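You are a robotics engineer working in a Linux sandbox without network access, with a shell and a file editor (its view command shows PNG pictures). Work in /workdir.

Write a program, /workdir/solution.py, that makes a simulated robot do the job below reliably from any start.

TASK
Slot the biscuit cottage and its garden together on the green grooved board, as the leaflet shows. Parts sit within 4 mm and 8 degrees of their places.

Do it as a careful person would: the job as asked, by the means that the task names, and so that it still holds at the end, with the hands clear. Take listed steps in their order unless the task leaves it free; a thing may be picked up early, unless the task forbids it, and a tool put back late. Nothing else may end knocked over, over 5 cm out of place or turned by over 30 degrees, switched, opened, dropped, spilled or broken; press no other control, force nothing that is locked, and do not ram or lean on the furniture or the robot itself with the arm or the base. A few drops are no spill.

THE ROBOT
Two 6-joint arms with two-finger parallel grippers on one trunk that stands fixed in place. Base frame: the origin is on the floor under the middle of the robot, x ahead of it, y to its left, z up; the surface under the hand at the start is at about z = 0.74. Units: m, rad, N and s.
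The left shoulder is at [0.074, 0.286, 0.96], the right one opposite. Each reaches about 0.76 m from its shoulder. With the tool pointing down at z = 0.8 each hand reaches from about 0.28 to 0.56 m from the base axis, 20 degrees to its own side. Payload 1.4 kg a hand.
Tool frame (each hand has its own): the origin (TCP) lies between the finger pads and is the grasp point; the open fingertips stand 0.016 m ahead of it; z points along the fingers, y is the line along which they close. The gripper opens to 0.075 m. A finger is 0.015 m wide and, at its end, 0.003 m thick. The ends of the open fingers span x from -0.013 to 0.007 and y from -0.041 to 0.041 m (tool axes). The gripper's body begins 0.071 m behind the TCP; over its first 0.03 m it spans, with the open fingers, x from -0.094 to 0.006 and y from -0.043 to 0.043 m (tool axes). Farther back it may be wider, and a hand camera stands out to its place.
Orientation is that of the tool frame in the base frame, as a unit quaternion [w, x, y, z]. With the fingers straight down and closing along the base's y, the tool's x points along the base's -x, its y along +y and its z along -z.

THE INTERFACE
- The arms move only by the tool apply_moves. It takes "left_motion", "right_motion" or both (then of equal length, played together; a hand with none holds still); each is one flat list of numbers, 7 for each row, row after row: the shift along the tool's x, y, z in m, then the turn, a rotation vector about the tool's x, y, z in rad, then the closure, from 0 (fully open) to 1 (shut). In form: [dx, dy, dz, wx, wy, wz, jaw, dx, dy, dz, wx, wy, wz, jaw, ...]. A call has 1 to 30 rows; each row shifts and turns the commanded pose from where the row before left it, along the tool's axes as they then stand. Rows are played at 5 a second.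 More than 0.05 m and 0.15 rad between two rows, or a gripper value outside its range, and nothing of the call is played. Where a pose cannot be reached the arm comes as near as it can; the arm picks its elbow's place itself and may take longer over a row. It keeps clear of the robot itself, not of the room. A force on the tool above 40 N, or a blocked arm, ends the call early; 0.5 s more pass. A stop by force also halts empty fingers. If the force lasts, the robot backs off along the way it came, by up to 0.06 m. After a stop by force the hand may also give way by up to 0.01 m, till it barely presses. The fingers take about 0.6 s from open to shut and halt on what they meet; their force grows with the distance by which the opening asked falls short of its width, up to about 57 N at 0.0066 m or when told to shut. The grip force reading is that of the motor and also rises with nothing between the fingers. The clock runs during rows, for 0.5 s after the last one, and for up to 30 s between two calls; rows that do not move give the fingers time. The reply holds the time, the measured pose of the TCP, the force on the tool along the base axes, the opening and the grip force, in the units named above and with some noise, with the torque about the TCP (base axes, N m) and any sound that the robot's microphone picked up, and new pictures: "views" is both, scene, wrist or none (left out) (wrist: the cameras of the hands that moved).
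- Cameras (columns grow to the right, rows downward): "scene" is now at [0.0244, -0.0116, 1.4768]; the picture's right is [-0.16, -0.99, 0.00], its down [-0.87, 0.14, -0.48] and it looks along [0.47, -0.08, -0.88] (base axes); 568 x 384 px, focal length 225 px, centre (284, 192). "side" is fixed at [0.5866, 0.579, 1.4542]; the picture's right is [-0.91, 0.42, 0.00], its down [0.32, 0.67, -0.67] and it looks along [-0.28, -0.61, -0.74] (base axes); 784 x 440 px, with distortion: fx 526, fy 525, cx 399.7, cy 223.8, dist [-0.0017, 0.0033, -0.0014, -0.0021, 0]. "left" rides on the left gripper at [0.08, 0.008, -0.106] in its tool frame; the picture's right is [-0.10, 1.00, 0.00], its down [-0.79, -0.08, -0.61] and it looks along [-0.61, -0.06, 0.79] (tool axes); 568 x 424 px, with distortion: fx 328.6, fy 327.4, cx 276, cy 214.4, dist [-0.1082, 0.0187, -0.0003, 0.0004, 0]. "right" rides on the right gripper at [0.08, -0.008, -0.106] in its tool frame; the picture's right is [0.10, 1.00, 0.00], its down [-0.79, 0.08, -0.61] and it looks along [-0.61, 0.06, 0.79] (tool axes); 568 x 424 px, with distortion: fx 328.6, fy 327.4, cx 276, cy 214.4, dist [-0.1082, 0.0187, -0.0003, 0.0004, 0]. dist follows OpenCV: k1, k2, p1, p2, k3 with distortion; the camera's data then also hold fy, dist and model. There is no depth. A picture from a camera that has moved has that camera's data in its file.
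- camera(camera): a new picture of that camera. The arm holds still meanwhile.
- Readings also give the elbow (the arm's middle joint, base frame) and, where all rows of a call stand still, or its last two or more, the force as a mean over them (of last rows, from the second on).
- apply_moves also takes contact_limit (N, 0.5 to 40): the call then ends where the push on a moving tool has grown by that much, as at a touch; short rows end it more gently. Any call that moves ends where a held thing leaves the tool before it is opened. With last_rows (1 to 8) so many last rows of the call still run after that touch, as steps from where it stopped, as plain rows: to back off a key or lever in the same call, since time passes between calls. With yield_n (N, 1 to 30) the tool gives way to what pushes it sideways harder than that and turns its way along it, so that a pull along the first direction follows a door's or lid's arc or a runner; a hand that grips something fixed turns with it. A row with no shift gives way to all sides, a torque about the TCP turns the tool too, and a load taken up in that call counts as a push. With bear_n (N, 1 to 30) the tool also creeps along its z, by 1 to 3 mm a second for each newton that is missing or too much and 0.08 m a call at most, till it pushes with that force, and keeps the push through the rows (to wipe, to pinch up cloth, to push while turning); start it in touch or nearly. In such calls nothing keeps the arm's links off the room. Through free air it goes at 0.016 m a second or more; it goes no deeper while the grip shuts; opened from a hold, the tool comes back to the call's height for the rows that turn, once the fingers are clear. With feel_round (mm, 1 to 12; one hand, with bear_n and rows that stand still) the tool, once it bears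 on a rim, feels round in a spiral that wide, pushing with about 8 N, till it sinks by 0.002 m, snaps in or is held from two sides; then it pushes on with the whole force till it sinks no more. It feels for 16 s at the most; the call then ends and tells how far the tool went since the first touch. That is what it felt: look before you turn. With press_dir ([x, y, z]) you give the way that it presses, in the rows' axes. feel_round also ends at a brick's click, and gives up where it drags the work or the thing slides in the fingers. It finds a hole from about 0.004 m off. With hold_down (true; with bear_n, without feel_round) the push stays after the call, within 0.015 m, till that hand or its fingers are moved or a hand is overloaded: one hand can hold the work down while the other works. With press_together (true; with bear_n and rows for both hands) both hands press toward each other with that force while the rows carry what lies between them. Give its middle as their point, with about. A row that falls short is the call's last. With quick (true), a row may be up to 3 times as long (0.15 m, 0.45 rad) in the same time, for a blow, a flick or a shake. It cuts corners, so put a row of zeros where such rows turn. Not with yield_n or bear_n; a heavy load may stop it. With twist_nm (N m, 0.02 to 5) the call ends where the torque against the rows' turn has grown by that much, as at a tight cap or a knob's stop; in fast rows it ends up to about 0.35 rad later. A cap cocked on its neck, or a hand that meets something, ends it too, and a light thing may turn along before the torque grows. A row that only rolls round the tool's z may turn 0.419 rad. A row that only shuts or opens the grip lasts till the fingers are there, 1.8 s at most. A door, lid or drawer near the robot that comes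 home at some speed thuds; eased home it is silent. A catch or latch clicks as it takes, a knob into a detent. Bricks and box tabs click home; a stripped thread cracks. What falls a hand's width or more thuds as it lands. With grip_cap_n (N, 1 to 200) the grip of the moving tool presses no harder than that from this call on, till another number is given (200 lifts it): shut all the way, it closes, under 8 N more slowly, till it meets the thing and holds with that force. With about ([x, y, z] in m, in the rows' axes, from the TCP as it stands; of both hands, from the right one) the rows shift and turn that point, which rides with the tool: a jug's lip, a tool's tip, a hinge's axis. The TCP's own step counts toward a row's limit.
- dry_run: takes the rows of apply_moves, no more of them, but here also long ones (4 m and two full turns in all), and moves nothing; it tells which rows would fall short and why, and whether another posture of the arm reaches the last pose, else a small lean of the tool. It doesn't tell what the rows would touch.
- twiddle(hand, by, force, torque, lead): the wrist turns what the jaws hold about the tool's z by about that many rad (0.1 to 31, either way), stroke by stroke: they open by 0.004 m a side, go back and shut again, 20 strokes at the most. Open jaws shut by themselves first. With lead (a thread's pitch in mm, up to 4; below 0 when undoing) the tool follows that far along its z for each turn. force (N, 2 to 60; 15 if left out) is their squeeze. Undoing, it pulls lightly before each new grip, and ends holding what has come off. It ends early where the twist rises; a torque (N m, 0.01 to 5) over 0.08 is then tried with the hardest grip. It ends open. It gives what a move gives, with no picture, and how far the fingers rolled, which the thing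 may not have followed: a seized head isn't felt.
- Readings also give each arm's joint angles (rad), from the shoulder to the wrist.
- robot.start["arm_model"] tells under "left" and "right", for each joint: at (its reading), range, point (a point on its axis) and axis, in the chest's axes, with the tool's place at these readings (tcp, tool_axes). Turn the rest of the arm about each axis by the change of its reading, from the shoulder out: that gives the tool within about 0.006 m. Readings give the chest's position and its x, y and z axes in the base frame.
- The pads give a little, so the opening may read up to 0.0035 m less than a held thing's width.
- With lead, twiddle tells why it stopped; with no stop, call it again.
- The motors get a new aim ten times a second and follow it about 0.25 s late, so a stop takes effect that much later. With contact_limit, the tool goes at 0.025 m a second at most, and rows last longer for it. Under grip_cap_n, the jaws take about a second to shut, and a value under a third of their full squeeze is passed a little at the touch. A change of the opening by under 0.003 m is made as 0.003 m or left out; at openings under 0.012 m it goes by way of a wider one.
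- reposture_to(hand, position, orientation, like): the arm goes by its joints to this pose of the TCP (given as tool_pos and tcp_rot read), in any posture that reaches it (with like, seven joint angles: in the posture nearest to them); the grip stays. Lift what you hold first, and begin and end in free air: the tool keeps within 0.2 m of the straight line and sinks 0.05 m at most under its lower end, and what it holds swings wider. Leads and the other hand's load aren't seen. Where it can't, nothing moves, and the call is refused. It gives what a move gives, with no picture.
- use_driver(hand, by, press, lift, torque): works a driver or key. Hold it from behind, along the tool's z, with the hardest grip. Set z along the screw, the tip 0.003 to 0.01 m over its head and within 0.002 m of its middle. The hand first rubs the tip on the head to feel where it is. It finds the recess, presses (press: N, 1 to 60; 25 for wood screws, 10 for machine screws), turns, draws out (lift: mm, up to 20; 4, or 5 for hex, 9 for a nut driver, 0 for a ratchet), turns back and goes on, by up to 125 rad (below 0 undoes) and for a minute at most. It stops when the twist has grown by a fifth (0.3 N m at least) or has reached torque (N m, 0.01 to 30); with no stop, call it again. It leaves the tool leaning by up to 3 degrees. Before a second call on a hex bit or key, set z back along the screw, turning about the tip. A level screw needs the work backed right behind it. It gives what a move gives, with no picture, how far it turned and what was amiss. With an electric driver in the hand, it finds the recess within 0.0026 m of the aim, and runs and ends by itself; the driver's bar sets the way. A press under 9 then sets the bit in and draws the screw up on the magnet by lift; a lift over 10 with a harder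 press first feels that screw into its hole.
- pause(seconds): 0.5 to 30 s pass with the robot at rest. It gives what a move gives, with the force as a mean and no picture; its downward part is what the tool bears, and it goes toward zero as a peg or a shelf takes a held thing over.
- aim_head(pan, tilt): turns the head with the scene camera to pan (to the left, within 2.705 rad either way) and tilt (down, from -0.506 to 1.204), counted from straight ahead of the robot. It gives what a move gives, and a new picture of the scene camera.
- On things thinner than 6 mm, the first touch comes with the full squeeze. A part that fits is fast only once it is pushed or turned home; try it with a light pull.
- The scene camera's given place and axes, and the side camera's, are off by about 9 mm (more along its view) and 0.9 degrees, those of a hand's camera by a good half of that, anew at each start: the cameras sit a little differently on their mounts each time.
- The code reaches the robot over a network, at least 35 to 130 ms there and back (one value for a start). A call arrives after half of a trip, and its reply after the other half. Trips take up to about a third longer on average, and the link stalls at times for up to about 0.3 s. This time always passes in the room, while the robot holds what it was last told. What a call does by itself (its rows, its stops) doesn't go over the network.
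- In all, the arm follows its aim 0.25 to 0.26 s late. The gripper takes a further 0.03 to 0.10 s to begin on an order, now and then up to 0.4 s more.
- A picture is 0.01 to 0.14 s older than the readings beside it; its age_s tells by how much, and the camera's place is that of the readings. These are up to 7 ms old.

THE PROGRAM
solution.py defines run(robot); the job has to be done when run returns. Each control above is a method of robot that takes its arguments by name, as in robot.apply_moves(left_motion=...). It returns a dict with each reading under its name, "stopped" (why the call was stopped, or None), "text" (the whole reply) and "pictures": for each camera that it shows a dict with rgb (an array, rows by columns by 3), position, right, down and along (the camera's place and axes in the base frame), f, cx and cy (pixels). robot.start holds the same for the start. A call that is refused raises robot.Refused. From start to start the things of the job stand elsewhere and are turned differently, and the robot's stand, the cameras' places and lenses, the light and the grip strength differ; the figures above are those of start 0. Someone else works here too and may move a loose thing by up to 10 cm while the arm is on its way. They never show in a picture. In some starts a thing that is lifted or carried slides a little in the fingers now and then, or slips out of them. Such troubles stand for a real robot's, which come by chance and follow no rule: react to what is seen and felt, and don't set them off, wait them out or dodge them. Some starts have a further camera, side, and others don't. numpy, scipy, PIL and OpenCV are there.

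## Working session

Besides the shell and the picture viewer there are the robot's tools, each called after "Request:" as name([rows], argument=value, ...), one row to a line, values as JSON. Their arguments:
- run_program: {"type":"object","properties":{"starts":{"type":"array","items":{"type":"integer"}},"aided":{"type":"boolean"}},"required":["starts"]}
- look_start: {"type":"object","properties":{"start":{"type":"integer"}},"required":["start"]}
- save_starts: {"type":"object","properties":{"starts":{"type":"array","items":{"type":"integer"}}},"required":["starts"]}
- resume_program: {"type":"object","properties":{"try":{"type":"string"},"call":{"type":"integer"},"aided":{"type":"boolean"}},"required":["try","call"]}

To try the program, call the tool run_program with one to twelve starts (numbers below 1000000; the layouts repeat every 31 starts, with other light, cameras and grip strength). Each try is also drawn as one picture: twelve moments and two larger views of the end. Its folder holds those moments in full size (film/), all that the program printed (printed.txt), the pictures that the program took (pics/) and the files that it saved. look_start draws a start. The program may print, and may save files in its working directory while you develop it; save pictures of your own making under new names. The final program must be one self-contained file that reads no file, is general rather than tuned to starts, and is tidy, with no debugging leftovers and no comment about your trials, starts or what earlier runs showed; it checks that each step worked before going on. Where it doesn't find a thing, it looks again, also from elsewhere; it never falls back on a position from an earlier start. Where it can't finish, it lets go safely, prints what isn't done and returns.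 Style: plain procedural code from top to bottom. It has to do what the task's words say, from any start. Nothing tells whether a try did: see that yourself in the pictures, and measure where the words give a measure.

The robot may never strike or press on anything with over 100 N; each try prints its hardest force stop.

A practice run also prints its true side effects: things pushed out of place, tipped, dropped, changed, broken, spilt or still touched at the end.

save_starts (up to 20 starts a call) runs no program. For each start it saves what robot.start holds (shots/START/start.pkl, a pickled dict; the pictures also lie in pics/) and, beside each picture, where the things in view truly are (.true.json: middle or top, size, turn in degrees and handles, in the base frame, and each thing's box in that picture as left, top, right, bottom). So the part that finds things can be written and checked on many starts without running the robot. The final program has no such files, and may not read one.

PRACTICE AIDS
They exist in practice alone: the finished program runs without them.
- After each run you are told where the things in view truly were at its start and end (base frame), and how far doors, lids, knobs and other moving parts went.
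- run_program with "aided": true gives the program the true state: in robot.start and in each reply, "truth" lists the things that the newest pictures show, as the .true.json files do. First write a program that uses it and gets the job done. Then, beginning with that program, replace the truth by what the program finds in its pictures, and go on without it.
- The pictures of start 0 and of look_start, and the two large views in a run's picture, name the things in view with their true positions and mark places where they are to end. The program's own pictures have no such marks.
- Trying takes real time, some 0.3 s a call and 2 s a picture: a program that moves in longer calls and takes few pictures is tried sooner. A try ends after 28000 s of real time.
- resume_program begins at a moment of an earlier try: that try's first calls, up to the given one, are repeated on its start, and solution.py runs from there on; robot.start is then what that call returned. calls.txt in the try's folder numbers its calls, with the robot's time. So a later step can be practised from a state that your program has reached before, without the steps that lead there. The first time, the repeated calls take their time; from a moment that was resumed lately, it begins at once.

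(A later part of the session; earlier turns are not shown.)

```bash
cd /workdir; cat src/i_look.py src/k_run.py
```

```text
# ---------------------------------------------------------------- looking for things

NUDGED = (on_table(3, 2), on_table(10, 7))
UNSETTLED = (spread(3, 3, 5, 5, 5, 4),)
PROPPED = spread(6, 6, 6, 12, 12, 5)
CELL = 3 * MM
NOWHERE = shift(0.4, 0, 0)
HEAD_SQUARES = [(0.42, -0.32), (0.42, 0), (0.42, 0.32), (0.66, -0.32)], 0.24


def look(world, camera):
    """A new view from this camera."""
    view = make_view(world["robot"].camera(camera=camera)["pictures"][camera])
    view["camera"] = camera + " camera"
    if view["camera"] not in world["things"]:
        put(world, view["camera"], None, None, view["pose"], HEAD_ERROR)
    view["pose"] = pose_of(world, view["camera"])
    return view


def painted(view, bodies, points):
    """The colour, as its difference from the mat's, that the bodies show toward each of these points."""
    eye = view["pose"][:3, 3]
    paint = cast(bodies, eye, unit(points.reshape(-1, 3) - eye))[1].reshape(points.shape[:2])
    return tones(RGB)[paint, 1:] - tones(RGB[PAINT["mat"]])[1:], paint


def level_grid(middle, half, z):
    line = np.arange(-round(half / CELL), round(half / CELL) + 1) * CELL
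    return np.stack(np.meshgrid(middle[0] + line, middle[1] + line, [z], indexing="ij"), -1)[:, :, 0]


def unexplained(world, view, names, grid):
    """The picture's colours on this grid, blank wherever things other than those named account for them."""
    expected, paint = painted(view, occluders(world, view["camera"], names), grid)
    pixels = project(view, grid.reshape(-1, 3)).reshape(*grid.shape[:2], 2)
    seen = sample(view["tones"], pixels)[..., 1:]
    shown = in_picture(view, pixels, 1) & (paint != PAINT["finger"])
    whites = view["tones"][(view["tones"][..., 0] > np.median(view["tones"][..., 0]))
                           & (np.abs(view["tones"][..., 1:]).max(-1) < 0.2)]
    seen = seen - (np.median(whites[:, 1:], axis=0) if len(whites) else 0)
    for number in np.unique(paint):
        colour = (tones(RGB[number]) - tones(RGB[PAINT["mat"]]))[1:]
        share = np.clip(seen @ colour / (colour @ colour + 1e-6), 0, 1.3)
        alike = np.linalg.norm(seen - share[..., None] * colour, axis=-1) < 0.06 + 0.18 * np.linalg.norm(colour)
        shown &= ~(alike & (cv2.dilate((paint == number).astype(np.uint8), np.ones((5, 5))) > 0))
    return (seen * shown[..., None]).astype(np.float32)


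def sightings(world, view, name, rest, middle, half):
    """The likeliest poses of a thing that lies as rest does, near middle; best first, each with its score."""
    names = [name, *children(world, name)]
    bodies = [dict(body, pose=inv(pose_of(world, name)) @ body["pose"]) for body in bodies_of(world, names)]
    skin = carry(rest, skin_of(bodies[name in RACK_GROOVES:]))
    radius, level = np.linalg.norm(skin[:, :2], axis=1).max() + 0.01, TABLE_Z + skin[:, 2].mean()
    patch = level_grid(middle, radius, level)
    seen = unexplained(world, view, names, level_grid(middle, half + radius, level))
    kind = world["things"][name]["kind"]
    found = []
    for heading in np.arange(0, {"gumdrop": 1, "roof": 180}.get(kind, 360), 6 if radius > 0.09 else 10) * DEG:
        pose = shift(*middle[:2], TABLE_Z) @ turn(z=heading) @ rest
        colours, _ = painted(view, [dict(body, pose=pose @ body["pose"]) for body in bodies], patch)
        colours = cv2.GaussianBlur(colours, (0, 0), 0.8)
        mask = cv2.dilate((np.abs(colours).max(-1) > 0.1).astype(np.float32), np.ones((7, 7)))
        score = 2 * cv2.matchTemplate(seen, colours, cv2.TM_CCORR) / (
            cv2.matchTemplate((seen ** 2).sum(-1), mask, cv2.TM_CCORR) + (colours ** 2).sum() + 1e-6)
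        for cell in np.argwhere((score == cv2.dilate(score, np.ones((9, 9)))) & (score > 0.3)):
            found.append((score[tuple(cell)], shift(*(cell - (np.array(score.shape) - 1) / 2) * CELL) @ pose))
    return sorted(found, key=lambda sighting: -sighting[0])


def greenness(world, view, xs, ys):
    """How green the table's plane looks on this grid; masked where it is hidden."""
    grid = np.stack(np.meshgrid(xs, ys, [TABLE_Z], indexing="ij"), -1)[:, :, 0]
    pixels = project(view, grid.reshape(-1, 3)).reshape(*grid.shape[:2], 2)
    hidden = painted(view, occluders(world, view["camera"], []), grid)[1] != PAINT["mat"]
    hidden = cv2.dilate(hidden.astype(np.uint8), np.ones((3, 21))) | ~in_picture(view, pixels, 1)
    return np.ma.array(-sample(view["tones"], pixels)[..., 1], mask=hidden)


def measure_room(world, view):
    """Finds the wall, where the green table ends on the right, and follows the leaflet's right edge down to its foot."""
    view["pose"], ys = pose_of(world, view["camera"]), np.arange(-0.64, 0.1, MM)
    green = greenness(world, view, np.arange(0.3, 0.7, 0.01), ys)
    rise = np.median([np.convolve(row, np.hanning(15), "same") for row in np.diff(green).filled(0)], axis=0)
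    edge = rise[:np.searchsorted(ys, -0.38)].argmax()
    grey, mint = np.ma.median(green[:, edge - 15:edge - 8]), np.ma.median(green[:, edge + 8:edge + 15])
    mark_room(world)
    behind = greenness(world, view, world["corners"][1, 0] + np.arange(0.13, 0, -0.005), ys)[:, edge + 20:]
    ends = [ys[edge + 20 + (np.convolve(white, np.ones(10), "same") > 5).argmax()]
            for white in (np.abs(behind - grey) < (mint - grey) / 2).filled(False)]
    foot = np.median(ends[:5])
    for end in ends[5:]:
        foot = end if -2 * MM < end - foot < 8 * MM else foot
    world["wall"], world["leaflet"] = ys[edge], foot - 8 * MM
    mark_room(world)


def distinct(found, count):
    """The first few of these sightings that differ in place or heading."""
    kept = []
    for score, pose in sorted(found, key=lambda sighting: -sighting[0]):
        if all(np.linalg.norm(pose[:3, 3] - k[:3, 3]) > 0.02 or pose[:3, 0] @ k[:3, 0] < 0.8 for _, k in kept):
            kept.append((score, pose))
    return kept[:count]


def viewpoints(world, hand, point, distances, elevations, count=600):
    """Random reachable joint angles at which the hand's camera has this point in the clear part of its picture."""
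    random, mount = world["random"], world["things"][hand + " camera"]["local"]
    bearing = np.arctan2(*(point - SHOULDER[hand][:3, 3])[1::-1])
    for _ in range(count):
        sight = turn(z=bearing + random.uniform(-1.9, 1.9)) @ turn(y=np.pi / 2 + random.uniform(*elevations) * DEG)
        camera = (shift(*point) @ sight @ shift(z=-random.uniform(*distances)) @ turn(z=random.uniform(-np.pi, np.pi))
                  @ turn(x=-random.uniform(6, 20) * DEG))
        if strain(world, hand, camera @ inv(mount)) < 0.3:
            yield joints_for(shoulder_of(world, hand), camera @ inv(mount)), camera


def watch(world, hand, names, distances=(0.2, 0.36), elevations=(20, 60), unlike=None):
    """Moves this hand to where its camera sees the most of these things, and otherwise than from the point unlike."""
    if children(world, hand):
        return False
    movers = bodies_of(world, names)
    around = surroundings(world, [], arm_now(world, other(hand)))
    others = bodies_of(world, all_but(world, names)) + arm_now(world, other(hand))
    shoulder, middle, choices = shoulder_of(world, hand), skin_of(movers).mean(0), []
    for joints, camera in viewpoints(world, hand, middle, distances, elevations, 3000):
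        if arm_gap(world, around, hand, joints, FULL_OPENING) > 20 * MM:
            edges = visible_edges(dict(world["lens"][hand], pose=camera), movers,
                                  others + arm_bodies(shoulder, joints, FULL_OPENING)[:3])
            sight = unit(middle - camera[:3, 3])
            score = edges["weight"].sum() / np.sqrt(np.linalg.norm(middle - camera[:3, 3])) if edges else 0
            if world["things"][names[0]]["kind"] in (*HALF_OUTLINES, "roof"):
                score *= 0.3 + abs(sight @ (movers[0]["pose"] @ movers[0]["solids"][0]["frame"])[:3, 2])
            if unlike is not None:
                score *= 0.2 + np.linalg.norm(np.cross(sight, unit(middle - unlike)))
            choices.append((score, joints))
        if len(choices) == 20:
            break
    choices.sort(key=lambda choice: -choice[0])
    return any(score > 0 and travel(world, hand, joints, FULL_OPENING) for score, joints in choices[:10])


def fits(share):
    return share is not None and share >= GOOD_SHARE


def missing(world, name):
    return pose_of(world, name)[2, 3] < TABLE_Z / 2


def nearest_first(point):
    return HANDS if point[1] > -0.02 else HANDS[::-1]


def confirm(world, view, name):
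    """Tracks what a thing stands on and then the thing itself; the share of its edges that match."""
    parent = world["things"][name]["parent"]
    if parent:
        track(world, view, parent, NUDGED)
    return track(world, view, name, UNSETTLED if parent else NUDGED)


def inspect(world, name, looks=1):
    """Takes close looks at a thing from different sides, if need be with each hand; True if so many of them find it."""
    unlike = None
    for hand in nearest_first(pose_of(world, name)[:3, 3]) * looks:
        if looks and watch(world, hand, showing(world, name), (0.2, 0.28), (35, 80), unlike):
            looks -= fits(confirm(world, look(world, hand), name))
            unlike = pose_of(world, hand + " camera")[:3, 3]
    return looks == 0


def lay_down(world, name, pose):
    """Notes a thing as lying free on the table at about this pose."""
    world["things"][name].update(parent=None, local=pose)
    reset_unknowns(world, name, own_axes(world, name, on_table(5, 4)))


def prop_up(world, name):
    """Lays a part on top of whatever it overlaps, as it would come to rest; False if it lies clear of everything."""
    skin, others = skin_of(bodies_of(world, [name])), skin_of(bodies_of(world, all_but(world, [name])))
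    others = others[np.abs(others[:, 2] - TABLE_Z) < 0.02]
    apart, middle = cKDTree(skin[:, :2]).query(others[:, :2])[0], np.r_[skin[:, :2].mean(0), TABLE_Z]
    if apart.min(initial=1) > 8 * MM:
        return False
    planes = ConvexHull(np.r_[others[apart < 2 * MM] - middle, (skin - middle) * (1, 1, 0), [-UP]]).equations
    planes = planes[planes[:, 2] > 0.1]
    heights = -planes[:, 3] / planes[:, 2]
    resting = shift(*middle + UP * heights.min()) @ turn(*np.cross(UP, planes[heights.argmin(), :3])) @ shift(*-middle)
    world["things"][name]["local"] = resting @ pose_of(world, name)
    reset_unknowns(world, name, own_axes(world, name, PROPPED))
    return True


def table_sightings(world, view, name, middles, half):
    """The two likeliest poses of a thing in these squares; the leaflet and the other things on the table are no parts."""
    rest = resting_pose(world["things"][name]["kind"])
    found = [sighting for middle in middles for sighting in sightings(world, view, name, rest, middle, half)]
    return distinct([(score, pose) for score, pose in found if name in PLATES or is_free(world, pose[:3, 3])], 2)


def outlooks(world, near):
    """Views of the table, each with the middles and half width of the squares that it shows.

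    The head's comes first, then the hands', beginning near this point."""
    for hand in HANDS:
        park(world, hand)
    yield look(world, "scene"), *HEAD_SQUARES
    spots = [np.array((x, y, TABLE_Z)) for x in (0.3, 0.5, 0.7) for y in (-0.42, -0.2, 0.02, 0.24)]
    spots = sorted((point for point in spots if is_free(world, point)), key=lambda point: np.linalg.norm(point - near))
    for point in [np.r_[near[:2], TABLE_Z]] * 2 + spots:
        for hand in nearest_first(point):
            around = surroundings(world, [], arm_now(world, other(hand)))
            clear = (joints for joints, _ in viewpoints(world, hand, point, (0.3, 0.38), (55, 90))
                     if arm_gap(world, around, hand, joints, FULL_OPENING) == FAR)
            joints = None if children(world, hand) else next(clear, None)
            if joints is not None and travel(world, hand, joints, FULL_OPENING):
                yield look(world, hand), [point], 0.14
                break


def seek(world, name):
    """Searches the table for a thing that is not where it was; True once a close look has confirmed it."""
    near = pose_of(world, name)[:3, 3]
    lay_down(world, name, NOWHERE)
    for view, middles, half in outlooks(world, near):
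        for _, pose in table_sightings(world, view, name, middles, half):
            lay_down(world, name, pose)
            looks = 2 if name not in PLATES and prop_up(world, name) else 1
            track(world, view, name)
            if inspect(world, name, looks):
                mark_room(world)
                return True
            lay_down(world, name, NOWHERE)
    return False


def calibrate(world, hand):
    """Learns the arm's errors from views of the board in widely differing postures; True if enough of them fit."""
    around = surroundings(world, [], arm_now(world, other(hand)))
    choices = [joints for joints, _ in viewpoints(world, hand, pose_of(world, "board")[:3, 3], (0.22, 0.3), (45, 90))
               if arm_gap(world, around, hand, joints, FULL_OPENING) > 0.035]
    postures, learned = [], 0
    while choices and len(postures) < 5:
        postures.append(max(choices, key=lambda joints: min(np.linalg.norm(joints - p) for p in postures or [PARK[hand]])))
    for joints in sorted(postures, key=lambda joints: joints[5]):
        if travel(world, hand, joints, FULL_OPENING):
            if not (fits(track(world, look(world, hand), "board")) or seek(world, "board")):
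                return False
            learned += 1
    return learned >= 3


def survey(world):
    """Finds the kit from the head, and with the board learns how the arms and their cameras truly stand."""
    put(world, "board", "board", None, NOWHERE, on_table(5, 4))
    for rack in RACK_GROOVES:
        put_rack(world, rack, NOWHERE, on_table(5, 4))
    for kind in ("roof", "gumdrop"):
        for number in (1, 2):
            put(world, f"{kind} {number}", kind, None, NOWHERE, on_table(5, 4))
    mark_room(world)
    for hand in HANDS:
        park(world, hand)
    world["robot"].aim_head(pan=0.0, tilt=1.05)
    view = look(world, "scene")
    for name in children(world, None):
        for _, pose in table_sightings(world, view, name, *HEAD_SQUARES)[:1]:
            lay_down(world, name, pose)
            track(world, view, name)
        if name == PLATES[-1]:
            measure_room(world, view)
    if missing(world, "board") and not seek(world, "board"):
        return False
    if not all(calibrate(world, hand) and park(world, hand) for hand in HANDS):
        return False
    measure_room(world, view)
    found = all(inspect(world, name) or seek(world, name) for name in children(world, None)[1:])
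    mark_room(world)
    world["front"] = skin_of(bodies_of(world, children(world, None)))[:, 0].min()
    return found


# ---------------------------------------------------------------- the job

def open_work(world, kind):
    """The places of this kind that are not yet filled, and the parts that are not yet in a place."""
    places, names = [], [name for name, thing in world["things"].items() if thing["kind"] == kind]
    for place in PLACES[kind]:
        there = [name for name in names if world["things"][name]["parent"] == "board" and in_place(world, name, place)]
        if there:
            names.remove(there[0])
        else:
            places.append(place)
    return places, names


def has_fallen(world, name):
    """Whether a loose part lies on its side or on top of something."""
    pose = pose_of(world, name)
    return world["things"][name]["parent"] is None and (pose[2, 2] < np.cos(3 * DEG) or pose[2, 3] > TABLE_Z + 3 * MM)


def build(world, kind):
    """Fills the places of one kind of part, the hardest first, but a fallen part before all; True once all are filled."""
    world["failed"] = []
    for _ in range(2 * len(PLACES[kind]) + 10):
        places, names = open_work(world, kind)
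        if not places or any(children(world, hand) for hand in HANDS) or any(missing(world, name) for name in ["board", *names]):
            break
        fallen = [name for name in names if has_fallen(world, name)]
        plans = [plan_route(world, kind, fallen[:1] or names, place) for place in places]
        costs = [plan["cost"] if plan else np.inf for plan in plans]
        if max(costs) > AWKWARD and not fallen and ease_reach(world, kind, names, places[np.argmax(costs)]):
            continue
        plan = (min if fallen else max)(filter(None, plans), key=lambda plan: plan["cost"], default=None)
        if plan is None:
            break
        if not (take(world, plan) and deliver(world, plan)):
            world["failed"].append(plan)
    return not open_work(world, kind)[0]


def review(world):
    """Looks the work over from both sides, and searches for any part that is plainly no longer where it was set."""
    shares = {name: [] for name in children(world, "board")}
    for hand in HANDS:
        if watch(world, hand, showing(world, "board"), (0.22, 0.3), (40, 70)):
            view = look(world, hand)
            if fits(track(world, view, "board", NUDGED)):
                for name, seen in shares.items():
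                    seen += [share for share in [track(world, view, name, UNSETTLED)] if share is not None]
        park(world, hand)
    for name, seen in shares.items():
        if world["things"][name]["kind"] not in COVERED and not fits(max(seen, default=None)):
            inspect(world, name) or seek(world, name)


def clear_hands(world):
    """Puts down on the table whatever a hand still holds, and draws both hands back."""
    for hand in HANDS:
        for name in children(world, hand):
            for y in sorted(np.arange(-0.3, 0.31, 0.05), key=lambda y: abs(y - pose_of(world, hand)[1, 3])):
                skin = skin_of(bodies_of(world, [name]))
                goal = shift(*(world["front"] + 0.08, y) - skin[:, :2].mean(0), TABLE_Z + 2 * MM - skin[:, 2].min()) @ pose_of(world, hand)
                joints = joints_for(shoulder_of(world, hand), goal)
                room = arm_gap(world, surroundings(world, [name]), hand, joints, FULL_OPENING)
                if room > 2 * MM and strain(world, hand, goal) < np.inf and travel(world, hand, joints):
                    break
            world["things"][name].update(parent=None, local=pose_of(world, name))
            set_opening(world, hand, FULL_OPENING)
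            play(world, hand, [])
    for hand in HANDS:
        park(world, hand)


def assemble(world):
    """Follows the leaflet step by step, then looks the work over and mends what has come out of place."""
    if not survey(world):
        print("Not done: the board or some of the kit was not found.")
    elif all(build(world, kind) for kind in ORDER):
        return_board(world)
        review(world)
        for kind in ORDER:
            if kind not in COVERED:
                build(world, kind)


def run(robot):
    world = new_world(robot)
    for stage in (assemble, clear_hands):
        try:
            stage(world)
        except robot.Refused as refusal:
            print("The robot refused a call:", refusal)
    for kind in ORDER:
        if open_work(world, kind)[0]:
            print(f"Not done: {len(open_work(world, kind)[0])} x {kind} not in place.")
```

```bash
cd /workdir; cat src/g_plan.py
```

```text
# ---------------------------------------------------------------- keeping clear

ARM_PADS = np.concatenate([np.full(len(solid["skin"]), solid["pad"])
                           for body in arm_bodies(np.eye(4), np.zeros(6), 0) for solid in body["solids"]])
HAND_POINTS = len(skin_of(arm_bodies(np.eye(4), np.zeros(6), 0)[:4]))
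UP = np.array([0.0, 0.0, 1.0])
FAR, ROBOT_FRONT = 0.04, 0.115
ROBOT_PLATE = np.array([(-1, -0.45, 0.797), (0.168, 0.45, 0.854)])


def other(hand):
    return HANDS[1 - HANDS.index(hand)]


def mark_room(world):
    """Boxes to keep out of: the table, the robot's plate and mast, the wall, and what may stand left of and behind the kit."""
    points = np.r_[world["corners"], skin_of(bodies_of(world, PLATES))]
    points = points[points[:, 2] > TABLE_Z / 2]
    world["corners"] = np.array([points.min(0), points.max(0)])
    back, left = world["corners"][1, :2] + (0.015, 0.04)
    world["room"] = np.array(
        [[(-1, -1, 0), (2, 1, TABLE_Z - 0.008)], ROBOT_PLATE,
         [(-1, -0.05, 0), (0.01, 0.05, 2)], [(-1, -2, 0), (2, world["wall"] - 2 * MM, 2)],
         [(0.15, left, 0), (2, 1, TABLE_Z + 0.02)], [(pose_of(world, "house rack")[0, 3] - 0.09, left + 0.025, 0), (2, 1, 0.9)]]
        + [[(back + 0.4 * height, world["leaflet"], 0), (2, 1, TABLE_Z + height + 0.06)] for height in np.arange(0, 0.25, 0.03)])


def is_free(world, point):
    """Whether the table at this point lies outside the boxes to keep out of."""
    point = np.r_[point[:2], TABLE_Z + 0.01]
    return not ((world["room"][:, 0] < point) & (point < world["room"][:, 1])).all(1).any()


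def surroundings(world, without, arms=()):
    """What a hand has to keep clear of: the room, all things but those named, and these bodies of the other arm."""
    return {"things": cKDTree(skin_of(bodies_of(world, all_but(world, without))), balanced_tree=False),
            "room": world["room"], "arm": cKDTree(skin_of(arms) if arms else [(9, 9, 9)])}


def box_gap(points, box):
    outside = points - np.clip(points, *box)
    return np.sqrt(np.einsum("ij,ij->i", outside, outside).min())


def gap(around, points, pads):
    """The least distance of these padded points from the surroundings, up to FAR."""
    low, high, least = points.min(0) - FAR, points.max(0) + FAR, FAR
    for tree, margin in ((around["things"], 0.0), (around["arm"], 0.02)):
        limit = least + margin + pads
        near = ((points > tree.mins - limit[:, None]) & (points < tree.maxes + limit[:, None])).all(1)
        if near.any():
            away = tree.query(points[near], eps=0.1, distance_upper_bound=limit[near].max())[0]
            least = min(least, (away - pads[near]).min() - margin)
    for box in around["room"][((around["room"][:, 0] < high) & (around["room"][:, 1] > low)).all(1)]:
        least = min(least, box_gap(points, box))
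    return least


def arm_gap(world, around, hand, joints, opening, held=np.zeros((0, 3)), every=1):
    """The room round the arm and round these points that its tool holds.

    The robot keeps off its own plate by its readings, so there the arm also counts as it reads."""
    arm = arm_bodies(shoulder_of(world, hand), joints, opening)
    skin = skin_of(arm)
    room = gap(around, np.r_[skin[::every], carry(arm[2]["pose"], held)], np.r_[ARM_PADS[::every], np.zeros(len(held))])
    if box_gap(skin[::9], ROBOT_PLATE) < 2 * FAR:
        read = skin_of(arm_bodies(SHOULDER[hand], joints - joint_bias(world, hand), opening))
        room = min(room, box_gap(read, ROBOT_PLATE) - 4 * MM)
    return min(room, skin[:HAND_POINTS, 0].min() - ROBOT_FRONT)


def strain(world, hand, tool):
    """The cost of a tool pose near the arm's limits; infinite beyond them."""
    joints = joints_for(shoulder_of(world, hand), tool) - joint_bias(world, hand)
    spare = leeway(joints)
    return 6 * max(0.0, 0.16 - spare) + 2 * max(0.0, 1.0 - joints[2]) if spare > 0.04 else np.inf


# ---------------------------------------------------------------- choosing a grip

# Where the fingers may close on two edges of a biscuit: the frame of the touch, the width (mm) and the cost.
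# A wall is held between its slots, a gable between its peg and the lower side of a tab.
EDGE_GRIPS = {kind: [(shift(z=z * MM), width, cost) for z, width, cost in grips] for kind, grips in {
    "wall": [(57, 60.8, 0.5)], "cleft tree": [(58, 43, 0), (36, 58, 0.1)], "pointed tree": [(58, 43, 0), (36, 58, 0.2)],
    "toadstool": [(25, 44, 0)], "frog": [(38, 42, 0)], "gate": [(27, 44, 0), (33, 44, 0.3)],
    "fence": [(25, 68, 0), (31, 68, 0.3)]}.items()}
EDGE_GRIPS["gable"] = [(shift(z=100 * MM) @ turn(y=side * SLOPE) @ spot(side * 18.5, 0, 10.5, 0), 62, 0) for side in (-1, 1)]
FINGER_ROOM = {"wall": 2.4}
# x and z (mm) of spots where they may pinch its faces, and the cost: held so, it can swivel in the fingers.
FACE_GRIPS = {
    "wall": [(0, 50, 1.0), (18, 50, 1.1), (47, 48, 1.6)], "gable": [(0, 86, 1.0), (22, 76, 1.2), (45, 55, 1.7)],
    "cleft tree": [(11, 58, 1.0), (19, 42, 1.2)], "pointed tree": [(17, 47, 1.2), (22, 32, 1.4)],
    "toadstool": [(0, 39, 1.0)], "frog": [(0, 42, 1.0)], "gate": [(0, 37, 1.0)], "fence": [(0, 30, 1.0), (17, 30, 1.2)],
}
# How far above its place (mm) a part first meets what takes it.
ENTRY = {"gable": 60, "pointed tree": 72, "roof": 13, "gumdrop": 10}
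HOVER = 9 * MM
DETOUR = 1.5


def grip_at(tool, width, cost, spare=40, askew=0.0):
    """A grip: the tool's pose in the part's frame, the width held, the room for a finger, how far off level it closes."""
    return {"tool": tool, "width": width * MM, "cost": cost, "spare": spare * MM, "askew": askew}


def grips_for(kind):
    """The ways to hold a part. A gumdrop by the wall or far away can only be pinched askew, to fetch it."""
    grips = []
    for lean in np.arange(-70, 71, 7) * DEG:
        tool, cost, dip = turn(y=lean) @ DOWN, 0.8 * lean ** 2, abs(np.sin(lean))
        for touch, width, extra in EDGE_GRIPS.get(kind, []):
            grips.append(grip_at(touch @ spot(0, 0, 3 * dip * (kind == "gable"), 90) @ tool @ shift(z=-6 * MM),
                                 width, cost + extra, FINGER_ROOM.get(kind, 40)))
        for x, z, extra in FACE_GRIPS.get(kind, []):
            grips += [grip_at(spot(side * x, 0, z, 0) @ tool, 8, cost + extra) for side in (-1, 1)[not x:]]
        if kind == "roof" and abs(lean) < 50 * DEG:
            grips += [grip_at(spot(x, 0, 0.5 + z + 6.5 * dip, 0) @ tool @ shift(z=-FINGERTIP), 58, 2 * cost + abs(x) / 40 + z)
                      for x, z in ((-14, 0), (0, 0), (14, 0), (0, 2))]
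        if kind == "gumdrop" and -57 * DEG < lean < 36 * DEG:
            grips.append(grip_at(shift(z=9.5 * MM) @ tool @ shift(z=(7 - 4 * dip) * MM - FINGERTIP), 24, cost, 6))
            for askew in np.array([-17, -9, 9, 17]) * DEG:
                height = 18.5 * abs(np.sin(askew)) + (4 - dip) * np.cos(lean) + 6.5 * dip
                grips.append(grip_at(shift(z=height * MM) @ turn(x=askew) @ tool @ shift(z=(4 - dip) * MM - FINGERTIP),
                                     24, cost + 14 * askew ** 2, 3.5, askew))
    part, palm = cKDTree(SKINS[kind]), skin_of([{"pose": np.eye(4), "solids": PALM + HAND_CAMERA}])
    return [grip for grip in grips if part.query(carry(grip["tool"], palm))[0].min() > 10 * MM]


def corner_grips(kind):
    """The ways to hold a biscuit that has fallen flat: its edges leave room only for the fingertips' corners."""
    return [grip_at(touch @ spot(0, -2 * side, 0, 90) @ turn(y=side * lean) @ DOWN
                    @ shift(x=-6.5 * MM * side * min(4 * np.cos(lean), 1), z=-FINGERTIP),
                    width, 1 + extra, FINGER_ROOM.get(kind, 40))
            for touch, width, extra in EDGE_GRIPS.get(kind, []) for side in (-1, 1)
            for lean in np.r_[34:77:7, 90, 104, 118] * DEG]


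GRIPS = {kind: grips_for(kind) for kind in ORDER}


def likenesses(kind):
    """The turns that leave a part looking the same."""
    count = 24 if kind == "gumdrop" else 2
    return [turn(z=2 * np.pi * i / count) for i in range(count)]


def opening_for(grip, spare):
    """The fingers' opening with this much to spare on either side, as far as there is room for it."""
    return min(grip["width"] + 2 * min(spare, grip["spare"]), FULL_OPENING)


def way_out(pose):
    """The direction in which a part leaves the seat that it has in this pose."""
    return pose[:3, 2] if pose[2, 2] > 0.7 else UP


def seat_at(parent, local, entry, cost=0.0, tilt=np.eye(4), name=None):
    """A seat that a part meets entry above it; it is let go there, displaced by tilt."""
    return {"parent": parent, "local": local, "entry": entry, "cost": cost, "tilt": tilt, "name": name}


def seats_for(kind, place):
    """Where the hand needs it, a roof is hooked over its tabs too flat, or a foot set in its groove askew."""
    if kind == "roof":
        hinge = shift(y=29 * MM)
        tilts = [(8 * angle, hinge @ turn(x=-angle) @ inv(hinge)) for angle in np.array([0, 5, 9, 13, 17]) * DEG]
    else:
        angles = (0,) if kind in ENTRY else (0, -4, 4, -7, 7)
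        tilts = [(abs(angle) / 4, shift(z=abs(angle) * MM / 4) @ turn(x=angle * DEG)) for angle in angles]
    return [seat_at("board", place, ENTRY.get(kind, RAIL) * MM, cost, tilt) for cost, tilt in tilts]


def stations(world, hand, grip, kind, seats):
    """Each way in which the hand reaches one of these seats with this grip, cheapest first."""
    found, tips = [], np.array(box_corners((-6 * MM, 6 * MM), (-grip["width"] / 2, grip["width"] / 2), [FINGERTIP]))
    for seat in seats:
        pose = pose_of(world, seat["parent"]) @ seat["local"]
        for likeness in () if grip["askew"] and seat["parent"] else likenesses(kind):
            low = pose @ seat["tilt"] @ likeness @ grip["tool"]
            high = shift(*way_out(pose) * (seat["entry"] + HOVER)) @ low
            cost = strain(world, hand, low) if carry(low, tips)[:, 2].min() > TABLE_Z - MM else np.inf
            cost = max(cost, strain(world, hand, high)) if np.isfinite(cost) else cost
            if np.isfinite(cost):
                found.append(dict(seat, likeness=likeness, tools=(low, high), cost=cost + seat["cost"]))
    return sorted(found, key=lambda station: station["cost"])


def best_station(world, around, hand, found, opening, budget):
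    """The cheapest of these stations once the room round the hand is counted in."""
    best = None
    for station in found:
        if station["cost"] >= budget:
            break
        room = min(arm_gap(world, around[station["name"]], hand, joints_for(shoulder_of(world, hand), tool), opening)
                   for tool in station["tools"])
        cost = station["cost"] + (max(0.0, 8 * MM - room) / (5 * MM)) ** 2
        if room > 1.5 * MM and cost < budget:
            best, budget = dict(station, cost=cost), cost
    return best


def plan_move(world, kind, sources, targets):
    """The best hand and grip for taking a part from one of the sources to one of the targets; None if there is none."""
    options, fallen = [], any(seat["local"][2, 2] < 0.7 for seat in sources)
    for hand in HANDS:
        for grip in GRIPS[kind] + corner_grips(kind) * fallen:
            picks = stations(world, hand, grip, kind, sources)
            places = picks and stations(world, hand, grip, kind, targets)
            if places:
                grip = dict(grip, cost=grip["cost"] + sum(
                    failed["hand"] == hand and np.trace(inv(failed["grip"]["tool"]) @ grip["tool"]) > 3.9
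                    for failed in world["failed"]))
                options.append((grip["cost"] + picks[0]["cost"] + places[0]["cost"], hand, grip, picks, places))
    around = {seat["name"]: surroundings(world, [seat["name"]]) for seat in sources}
    best = {"cost": np.inf}
    for least, hand, grip, picks, places in sorted(options, key=lambda option: option[0]):
        if least >= best["cost"]:
            break
        budget = best["cost"] - grip["cost"]
        pick = best_station(world, around, hand, picks, opening_for(grip, 8 * MM), budget - places[0]["cost"])
        place = pick and best_station(world, {**around, None: around[pick["name"]]}, hand, places,
                                      opening_for(grip, 4 * MM), budget - pick["cost"])
        if place:
            best = {"cost": grip["cost"] + pick["cost"] + place["cost"], "hand": hand, "grip": grip,
                    "pick": pick, "place": place, "targets": targets}
    return best if "hand" in best else None


def resting_pose(kind):
    """How a thing lies on the table, about its middle."""
    return shift(z=4 * MM) @ UPRIGHT @ shift(z=-SKINS[kind][:, 2].mean()) if kind in HALF_OUTLINES else np.eye(4)


def groove_seats(kind):
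    """The grooves in which a standing biscuit could wait for a second grip."""
    return [seat_at(parent, spot(x, y, top, heading), RAIL * MM)
            for parent, top, grooves in [("board", LAWN_TOP, BOARD_GROOVES),
                                         *((rack, RACK_TOP, RACK_GROOVES[rack]) for rack in RACK_GROOVES)]
            for owner, x, y, heading in grooves if GROOVE_LENGTH[owner] > GROOVE_LENGTH.get(kind, np.inf) - 4]


def table_seats(world, kind, cost=0.0, headings=(0, 45, 90, 135), rest=np.eye(4)):
    return [seat_at(None, shift(world["front"] + x, y, TABLE_Z) @ turn(z=heading * DEG) @ rest, 0.0, cost)
            for x in (0.05, 0.1, 0.15, 0.22) for y in np.arange(-0.3, 0.31, 0.05)
            for heading in headings[:1 if kind == "gumdrop" else None]]


def vacant(world, kind, seats):
    """Those of these seats where the part would touch nothing else."""
    things = surroundings(world, [name for hand in HANDS for name in children(world, hand)])["things"]
    above_rails = SKINS[kind][SKINS[kind][:, 2] > (RAIL + 8) * MM]
    return [seat for seat in seats if things.query(carry(pose_of(world, seat["parent"]) @ seat["local"],
                                                         above_rails if seat["parent"] else SKINS[kind]))[0].min() > 7 * MM]


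def seats_of(world, names):
    return [seat_at(world["things"][name]["parent"], world["things"][name]["local"], RAIL * MM, name=name) for name in names]


def plan_righting(world, kind, sources):
    """A move that stands a fallen biscuit up anywhere or else first lays it, top toward the robot, where that can be done."""
    upright = vacant(world, kind, groove_seats(kind) + table_seats(world, kind, 1))
    flat = vacant(world, kind, table_seats(world, kind, 0, (-135, -90, -45), resting_pose(kind)))
    plan = plan_move(world, kind, sources, upright)
    for _ in range(0 if plan else 8):
        plan = plan_move(world, kind, sources, flat)
        if plan is None:
            break
        laid = plan["place"]["local"]
        if plan_move(world, kind, [seat_at(None, laid, 0.0)], upright):
            return dict(plan, targets=[seat_at(None, laid, 0.0)])
        flat, plan = [seat for seat in flat if np.abs(seat["local"] - laid).max() > 0.05], None
    return plan


def plan_route(world, kind, names, place):
    """The next move toward filling this place with one of these parts: straight there, or to a resting seat."""
    sources = seats_of(world, names)
    best = plan_move(world, kind, sources, seats_for(kind, place))
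    if best is None or best["cost"] > 2 * DETOUR:
        rests = []
        for seat in vacant(world, kind, groove_seats(kind) or table_seats(world, kind)):
            onward = plan_move(world, kind, [seat], seats_for(kind, place))
            if onward:
                rests.append(dict(seat, cost=onward["cost"] + DETOUR))
        first = plan_move(world, kind, sources, rests)
        if first and (best is None or first["cost"] < best["cost"]):
            best = first
    return plan_righting(world, kind, sources) if best is None and sources[0]["local"][2, 2] < 0.7 else best
```

```bash
cd /workdir; cat src/j_job.py
```

```text
# ---------------------------------------------------------------- taking and setting parts

IN_HAND = spread(1.5, 0.6, 1.5, 0.6, 2, 0.6)
SLIDES = (spread(4, 0.3, 4, 0.5, 6, 0.5), spread(10, 0.5, 10, 2, 18, 2))
PRESSED = spread(0.7, 0.2, 0.7, 0.4, 4, 0.4)
SETTLED = spread(0.8, 0.8, 0.8, 1.5, 1, 1)
THIN = 12 * MM


def jostle(world, plate):
    """Allows for a loose plate having shifted a little under a part."""
    if plate:
        loosen(world, plate, on_table(0.7, 0.4))


def standoff(world, hand, name, tool, opening):
    """The pose, just clear of the part, from which the fingers slide straight onto it at this tool pose."""
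    shoulder, around = shoulder_of(world, hand), surroundings(world, [name])
    part, out = cKDTree(skin_of(bodies_of(world, [name]))), way_out(pose_of(world, name))
    options = [(-np.inf, shift(*out * 0.02) @ tool)]
    for way in (out, unit(out - tool[:3, 2]), -tool[:3, 2]):
        room = 12 * MM
        for far in np.arange(0.02, 0.11, 0.01):
            pose = shift(*way * far) @ tool
            if strain(world, hand, pose) == np.inf:
                break
            joints = joints_for(shoulder, pose)
            room = min(room, arm_gap(world, around, hand, joints, opening))
            clear = min(part.query(skin_of(arm_bodies(shoulder, joints, 0)[:2]))[0].min(), 18 * MM)
            options.append((room + clear - far / 20, pose))
    return max(options, key=lambda option: option[0])[1]


def squeeze(world, hand, grip, kind):
    """Shuts the fingers gently: to a capped force or, on a biscuit's faces, where a cap is overshot, to a set opening.

    The jaws go by whole millimetres from where they stand, by twice that when under 10 mm, and make up any
    rest with a jerk; so the opening asked for lies just over one of these steps."""
    if grip["width"] < THIN:
        set_opening(world, hand, 5.15 * MM + 2 * ((world["reading"][hand + "_grip_width"] - 0.35 * MM) % MM))
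        play(world, hand, [world["aim"][hand]] * 4, grip_cap_n=200)
        return
    set_opening(world, hand, 0)
    for _ in range(4):
        width = world["reading"][hand + "_grip_width"]
        play(world, hand, [world["aim"][hand]], grip_cap_n=4 if kind == "gumdrop" else 10)
        if width - world["reading"][hand + "_grip_width"] < MM:
            break


def holding(world, hand, grip):
    width, force = (world["reading"][hand + key] for key in ("_grip_width", "_gripper_force"))
    return -5 * MM < width - grip["width"] < 4 * MM and (force > 1.5 or grip["width"] > THIN)


def still_there(world, hand, name):
    """Looks at a thing once more before this hand goes down to it, if need be with the other hand too."""
    return (fits(track(world, look(world, hand), name, NUDGED))
            or watch(world, other(hand), showing(world, name))
            and fits(track(world, look(world, other(hand)), name, NUDGED)))


def take(world, plan):
    """Looks for the part once more, grips it and lifts it out of its seat; True if the hand then holds it."""
    hand, grip, name = plan["hand"], plan["grip"], plan["pick"]["name"]
    kind, group = world["things"][name]["kind"], world["things"][name]["parent"] or name
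    opening, tool = opening_for(grip, 8 * MM), plan["pick"]["likeness"] @ grip["tool"]
    planned = pose_of(world, name) @ tool
    away = standoff(world, hand, name, planned, opening) @ inv(planned)
    if not travel(world, hand, joints_for(shoulder_of(world, hand), away @ planned), opening):
        return False
    if not still_there(world, hand, group):
        seek(world, group)
        return False
    goal = pose_of(world, name) @ tool
    if np.linalg.norm(to_six(inv(planned) @ goal) * (1, 1, 1, 0.1, 0.1, 0.1)) > 12 * MM:
        return False
    arrived = (reach(world, hand, away @ goal, np.array([3, 1.2, 6]) * MM)
               and reach(world, hand, shift(*away[:3, 3] * 0.35) @ goal, np.array([3, 1.2, 4]) * MM, 2)
               and reach(world, hand, goal, np.array([2, 1, 1.5]) * MM, 3))
    if arrived:
        squeeze(world, hand, grip, kind)
    if not (arrived and holding(world, hand, grip)):
        set_opening(world, hand, opening)
        relax(world, hand)
        reach(world, hand, away @ goal, 6 * MM)
        if not inspect(world, name):
            seek(world, name)
        return False
    out = way_out(pose_of(world, name))
    off = to_six(inv(goal) @ pose_of(world, hand)) * (1, 0, 1, 0, 1, 0)
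    world["things"][name].update(parent=hand, local=inv(grip["tool"] @ from_six(off)))
    reset_unknowns(world, name, own_axes(world, name, IN_HAND))
    jostle(world, plan["pick"]["parent"])
    reach(world, hand, shift(*out * (plan["pick"]["entry"] + HOVER + 4 * MM)) @ pose_of(world, hand), 4 * MM)
    return True


def target_of(world, seat):
    """The pose in which a part is let go in this seat."""
    return pose_of(world, seat["parent"]) @ seat["local"] @ seat["tilt"] @ seat["likeness"]


def offset_from(world, name, target, way):
    """How high the part is above the target pose, and the most that a point near its foot is aside of it."""
    skin = SKINS[world["things"][name]["kind"]]
    points = skin[skin[:, 2] < 30 * MM][::7]
    off = carry(pose_of(world, name), points) - carry(target, points)
    return (off @ way).mean(), np.linalg.norm(off - np.outer(off @ way, way), axis=1).max()


def line_up(world, hand, name, seat, way):
    """Brings the held part to rest just above its seat, checking each step with the hand's camera; True if it is then in line."""
    for _ in range(8):
        height, aside = offset_from(world, name, target_of(world, seat), way)
        if aside < 0.9 * MM and height < seat["entry"] + 8 * MM:
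            return True
        hover = shift(*way * np.clip(height - MM, seat["entry"] + 4 * MM, seat["entry"] + 7 * MM))
        if not glide(world, hand, hover @ target_of(world, seat) @ inv(world["things"][name]["local"])):
            return False
        if seat["parent"]:
            track(world, look(world, hand), seat["parent"])
    return offset_from(world, name, target_of(world, seat), way)[1] < 2.5 * MM


def lower(world, hand, name, target, way):
    """Feeds the held part in step by step; True once it is down.

    Where slots or holes catch, it is raised and centred, or swayed under a light push. On a groove's rim
    that would only tip it in the fingers."""
    goal = target @ inv(world["things"][name]["local"])
    height, centrings, sways = offset_from(world, name, target, way)[0], 0, 0
    while height > 1.2 * MM:
        step = min(5.5 * MM, height + 2 * MM)
        if not glide(world, hand, shift(*way * (height - step)) @ goal, 4 * MM):
            return False
        before, (height, aside) = height, offset_from(world, name, target, way)
        push = -way @ pose_of(world, hand)[:3, :3] @ lead_of(world, hand)[:3]
        if before - height < 0.4 * step and push > 6 * MM * slackness(world, hand):
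            if height < 3 * MM:
                break
            if world["things"][name]["kind"] not in ENTRY or sways == 2:
                return False
            if aside > 1.7 * MM and centrings <= sways:
                centrings += 1
                relax(world, hand)
                reach(world, hand, shift(*way * (height + 3 * MM)) @ goal, MM, 3)
            elif aside < 5 * MM:
                sways += 1
                sway(world, hand, target[:3, 0] * (3.5 + sways) * MM, np.cross(way, target[:3, 0]) * 4 * MM)
            else:
                return False
            height = offset_from(world, name, target, way)[0]
    return True


def look_at_held(world, cameras, name, group, slacks):
    """Measures the held part against what it goes into; tells whether the cameras saw the one, and the other."""
    part_seen = group_seen = False
    for camera in cameras:
        view = look(world, camera)
        group_seen |= group is None or fits(track(world, view, group, NUDGED))
        part_seen |= fits(track(world, view, name, () if part_seen else slacks))
    return part_seen, group_seen


def misfit(world, name, place):
    """How far a part is from this place on what it stands on: its middle in mm, and its turn in degrees."""
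    kind, off = world["things"][name]["kind"], inv(place) @ world["things"][name]["local"]
    middle = (SKINS[kind].min(0) + SKINS[kind].max(0)) / 2
    turned = min(np.linalg.norm(to_six(off @ likeness)[3:]) for likeness in likenesses(kind))
    return np.linalg.norm(carry(off, middle) - middle) / MM, (np.arccos(min(off[2, 2], 1)) if kind == "gumdrop" else turned) / DEG


def in_place(world, name, place):
    away, turned = misfit(world, name, place)
    return away < 3.5 and turned < 7


def has_stayed(world, name, seat, camera):
    """Checks that a part sits where it was let go; it takes views from three sides to tell that it does not."""
    kind, local = world["things"][name]["kind"], seat["local"] @ seat["likeness"]
    for needed in (GOOD_SHARE, 0.6, 0.6):
        put(world, name, kind, seat["parent"], local, SETTLED if seat["parent"] else own_axes(world, name, on_table(3, 2)))
        share = confirm(world, look(world, camera), name)
        if (share or 0) >= needed and (seat["parent"] is None or in_place(world, name, local)):
            return True
        unlike = pose_of(world, camera + " camera")[:3, 3]
        camera = next((hand for hand in (other(camera), camera)
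                       if watch(world, hand, [name], (0.2, 0.3), (25, 75), unlike)), camera)
    return fits(share) or inspect(world, name) or seek(world, name)


def let_go(world, hand, grip, name, seat, camera):
    """Opens the fingers, draws them clear and looks at the part."""
    opening = opening_for(grip, 4 * MM)
    set_opening(world, hand, opening)
    play(world, hand, [], grip_cap_n=200)
    put(world, name, world["things"][name]["kind"], seat["parent"], seat["local"] @ seat["likeness"], SETTLED)
    jostle(world, seat["parent"])
    reach(world, hand, standoff(world, hand, name, pose_of(world, hand), opening), 6 * MM, 2)
    has_stayed(world, name, seat, camera)


def set_in(world, hand, grip, name, seat):
    """Carries the held part to a seat, feeds it in and, once it is seen to be down, lets go; False if it does not get so far."""
    group, way = seat["parent"], way_out(pose_of(world, seat["parent"]) @ seat["local"])
    hover = shift(*way * (seat["entry"] + HOVER + 3 * MM)) @ target_of(world, seat) @ grip["tool"]
    if not travel(world, hand, joints_for(shoulder_of(world, hand), hover)):
        return False
    cameras, misses = [hand], 0
    for _ in range(4):
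        if not holding(world, hand, grip):
            return False
        unlike = pose_of(world, cameras[0] + " camera")[:3, 3]
        cameras = [other(hand)] * watch(world, other(hand), [name], unlike=unlike) + [hand]
        part_seen, group_seen = look_at_held(world, cameras, name, group, SLIDES)
        misses += not group_seen
        if misses == 2:
            seek(world, group)
            return False
        if np.linalg.norm(to_six(world["things"][name]["local"] @ grip["tool"]) * (1, 1, 1, 0.06, 0.06, 0.06)) > 12 * MM:
            return False
        if not (part_seen and group_seen and line_up(world, hand, name, seat, way)):
            continue
        down = lower(world, hand, name, target_of(world, seat), way)
        relax(world, hand)
        jostle(world, group)
        loosen(world, name, own_axes(world, name, PRESSED))
        if holding(world, hand, grip) and (down or offset_from(world, name, target_of(world, seat), way)[0] < 6 * MM):
            if not look_at_held(world, cameras[:1], name, group, ())[0]:
                look_at_held(world, cameras, name, group, SLIDES)
            height, aside = offset_from(world, name, target_of(world, seat), way)
            if height < 4.5 * MM and aside < 4 * MM:
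                let_go(world, hand, grip, name, seat, cameras[0])
                return True
        rise = seat["entry"] + HOVER + 3 * MM - offset_from(world, name, target_of(world, seat), way)[0]
        reach(world, hand, shift(*way * rise) @ pose_of(world, hand), 4 * MM, 2)
    return False


def deliver(world, plan):
    """Sets the held part in one of its seats or, failing that, anywhere it can wait; True if it got to its seat.

    A part that slips from the fingers is looked for in the seat under it, else all over the table."""
    hand, name, seat = plan["hand"], plan["pick"]["name"], plan["place"]
    kind = world["things"][name]["kind"]
    for attempt in range(7):
        if not holding(world, hand, plan["grip"]):
            break
        grip = dict(plan["grip"], tool=inv(world["things"][name]["local"]))
        seats = plan["targets"] if attempt < 4 else vacant(world, kind, groove_seats(kind) + table_seats(world, kind, 3))
        station = best_station(world, {None: surroundings(world, [name])}, hand,
                               stations(world, hand, grip, kind, seats), opening_for(grip, 4 * MM), np.inf)
        seat = station or seat
        if station and set_in(world, hand, grip, name, station):
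            return attempt < 4
    if not holding(world, hand, plan["grip"]):
        under = [each for each in (seat, plan["pick"]) if each["parent"] and np.linalg.norm(
            (target_of(world, each) - pose_of(world, name))[:3, 3] * (1, 1, 0.2)) < 0.02]
        if under:
            let_go(world, hand, plan["grip"], name, under[0], other(hand))
        else:
            set_opening(world, hand, opening_for(plan["grip"], 4 * MM))
            relax(world, hand)
            seek(world, name)
    return False


# ---------------------------------------------------------------- sliding things into reach

RAKE_OPENING = {"board": 2 * MM, "roof": 66 * MM, "gumdrop": 8 * MM}
RAKE_SLACK = {"board": 6 * MM, "roof": 3 * MM, "gumdrop": 6 * MM}
SLIDE_LENGTHS = {"board": (0.04, 0.08), "roof": (0.05, 0.08), "gumdrop": (0.04, 0.07, 0.11, 0.15, 0.2)}
MOST_DRAWN, AWKWARD = 0.045, 2.5


def rake_options(kind, axis):
    """Where in a thing's frame the fingertips can slide it along this axis: behind a rail of the board, in a
    roof's two holes, or low down behind a gumdrop. Each option is a tool pose and its cost."""
    fingers = skin_of([{"pose": shift(y=side * RAKE_OPENING[kind] / 2), "solids": FINGERS[side]} for side in (-1, 1)])
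    across, ball = np.cross(UP, axis), kind == "gumdrop"
    for lean, tilt, heading in product(np.arange(-50, 51, 10) if ball else np.arange(-30, 31, 15),
                                       np.arange(-70, 71, 5) if ball else [0], (0, 90, 180, 270)):
        tool = (turn(*across * lean * DEG) @ turn(*axis * tilt * DEG)
                @ turn(z=np.arctan2(axis[1], axis[0]) + heading * DEG) @ DOWN)
        cost, tips = (lean ** 2 + tilt ** 2) * DEG ** 2, carry(tool, fingers)
        floor = tips[:, 2].min()
        tips = tips[tips[:, 2] < floor + {"board": 9, "roof": 1, "gumdrop": 20}[kind] * MM]
        ahead = tips @ axis + ball * np.interp((tips[:, 2] - floor) / MM + 3, *GUMDROP.T[::-1]) * MM
        touch = tips[ahead > ahead.max() - 2 * MM].mean(0)
        front = axis * ahead.max() + across * (touch @ across) + UP * floor
        if kind == "board":
            for rail in SHAPES["board"][1:1 + len(BOARD_GROOVES)]:
                low, high = np.sort(carry(rail["frame"], rail["box"]), 0)
                point = np.clip(-axis, low + 7 * MM * np.abs(across), high - 7 * MM * np.abs(across))
                yield shift(*point + 2.5 * MM * UP - RAKE_SLACK[kind] * axis - front) @ tool, cost + abs(point @ across) / 0.02
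        elif kind == "roof" and abs(tool[0, 1]) > 0.99:
            yield shift(*3 * MM * UP - front) @ tool, cost
        elif ball and touch[2] - floor < 14 * MM and touch @ tool[:3, 2] > 0:
            yield shift(*3 * MM * UP - RAKE_SLACK[kind] * axis - front) @ tool, cost + heading % 180 / 200


def above(tool):
    return shift(z=0.014) @ tool @ shift(z=-0.025)


def plan_rake(world, name, axis, distance):
    """Each hand and tool pose, in the thing's frame, with the room to slide it so far along this axis; best first."""
    kind, pose, options = world["things"][name]["kind"], pose_of(world, name), []
    with_it, without_it = surroundings(world, []), surroundings(world, [name, *children(world, name)])
    stroke = [shift(*axis * far) for far in np.arange(distance + RAKE_SLACK[kind], 0, -0.02)]
    for (tool, cost), hand in product(rake_options(kind, axis), HANDS):
        options.append((cost + max(strain(world, hand, pose @ each) for each in (tool, stroke[0] @ tool, above(tool))), hand, tool))
    for cost, hand, tool in sorted(options, key=lambda option: option[0]):
        shoulder = shoulder_of(world, hand)
        checks = [(above(tool), with_it, 6 * MM), (tool, without_it if kind == "roof" else with_it, MM)]
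        if cost < np.inf and all(arm_gap(world, around, hand, joints_for(shoulder, pose @ each), RAKE_OPENING[kind]) > least
                                 for each, around, least in checks + [(step @ tool, without_it, 2 * MM) for step in stroke]):
            yield hand, tool


def rake(world, name, axis, distance):
    """Slides a thing along one of its own axes with the fingertips and looks where it went; False if no hand gets there."""
    kind, planned = world["things"][name]["kind"], pose_of(world, name)
    for hand, tool in islice(plan_rake(world, name, axis, distance), 4):
        if travel(world, hand, joints_for(shoulder_of(world, hand), planned @ above(tool)), RAKE_OPENING[kind]):
            break
    else:
        return False
    if not still_there(world, hand, name):
        return seek(world, name)
    pose = pose_of(world, name)
    way, start = pose[:3, :3] @ axis, pose @ tool
    if (np.linalg.norm((pose - planned)[:3, 3]) < 8 * MM and reach(world, hand, shift(z=0.014) @ start, 1.5 * MM)
            and reach(world, hand, start, 1.2 * MM, 2)):
        for far in np.linspace(0, distance + RAKE_SLACK[kind], int(distance / 0.025) + 3)[1:]:
            lag = glide(world, hand, shift(*way * far) @ start, 4 * MM) and far - (pose_of(world, hand) - start)[:3, 3] @ way
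            if not lag or lag > 0.025:
                break
        else:
            play(world, hand, [shift(*way * lag) @ world["aim"][hand]], 4 * MM)
    moved = way * max((pose_of(world, hand) - start)[:3, 3] @ way - RAKE_SLACK[kind], 0)
    relax(world, hand)
    world["drawn"] += moved * (name == "board")
    lay_down(world, name, shift(*moved) @ pose)
    for clear in (shift(*0.012 * UP - 4 * MM * way) @ pose_of(world, hand), shift(*moved) @ pose @ above(tool)):
        glide(world, hand, clear)
    return still_there(world, hand, name) or seek(world, name)


def free_slides(world, name):
    """The straight slides of a thing that bump into nothing and that a hand can do, as axis and distance.

    Those that end most in the open come first."""
    kind, pose, group = world["things"][name]["kind"], pose_of(world, name), [name, *children(world, name)]
    skin, around, slides = skin_of(bodies_of(world, group))[::5], surroundings(world, group), []
    least = min(gap(around, skin, np.zeros(len(skin))) - MM, 4 * MM)
    if kind == "gumdrop":
        axes = [turn(z=angle)[:3, 0] @ pose[:3, :3] for angle in np.arange(0, 360, 5) * DEG]
    else:
        axes = [turn(z=angle)[:3, 0].round() for angle in np.arange(0, 360, 90) * DEG]
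    for number, axis in enumerate(axes):
        for distance in SLIDE_LENGTHS[kind]:
            track = np.concatenate([skin + pose[:3, :3] @ axis * far for far in np.arange(distance, 0, -0.01)])
            if track[:, 0].min() < min(world["front"], skin[:, 0].min()) or gap(around, track, np.zeros(len(track))) < least:
                break
            end = carry(pose, axis * distance)
            crowding = max(0.07 - around["things"].query(end)[0], 0) + 2 * max(0.06 - end[1] + world["wall"], 0)
            slides.append((crowding + abs(end[0] - 0.35) / 4 + distance / 6, number, distance))
    possible = cache(lambda number, distance: any(plan_rake(world, name, axes[number], distance)))
    return ((axes[number], distance) for _, number, distance in sorted(slides)
            if possible(number, 0.0) and possible(number, distance))


def hardship(world, kind, sources, targets):
    """The cost of the best move between these seats, up to a limit."""
    plan = plan_move(world, kind, sources, targets)
    return min(plan["cost"], 10) if plan else 10


def ease_reach(world, kind, names, place):
    """Slides a loose part that is hard to pick up, or else the board, to where the hands do better; False if nothing helps."""
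    targets, sources = seats_for(kind, place), seats_of(world, names)
    loose = [name for name in names if kind in RAKE_OPENING and world["things"][name]["parent"] is None]
    stuck = bool(loose) and hardship(world, kind, sources, sources) > DETOUR
    for name in loose if stuck else ["board"]:
        thing, options = world["things"][name], []
        home = thing["local"]
        for axis, distance in chain([(UP, 0.0)], islice(free_slides(world, name), 8)):
            thing["local"] = home @ shift(*axis * distance)
            sources = seats_of(world, [name] if stuck else names)
            hard_end = sources if stuck else targets
            cost = min(hardship(world, kind, sources, targets), hardship(world, kind, hard_end, hard_end) + 2 * DETOUR)
            thing["local"] = home
            too_far = not stuck and np.linalg.norm(world["drawn"] + home[:3, :3] @ axis * distance) > MOST_DRAWN
            options.append((cost + (0.7 + too_far if distance else 0), axis, distance))
            if stuck and cost < 1:
                break
        for cost, axis, distance in sorted(options[1:], key=lambda option: option[0]):
            if cost < options[0][0] and rake(world, name, axis, distance):
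                return True
    return False


def return_board(world):
    """Slides the board back to within a few centimetres of where it was, as long as that makes headway."""
    away = np.inf
    while MOST_DRAWN < np.linalg.norm(world["drawn"]) < away - 5 * MM:
        drawn, away = world["drawn"] @ pose_of(world, "board")[:3, :3], np.linalg.norm(world["drawn"])
        axis = -np.sign(drawn) * (np.abs(drawn) == np.abs(drawn).max())
        rake(world, "board", axis, min(abs(drawn @ axis) - 0.02, 0.07))
```

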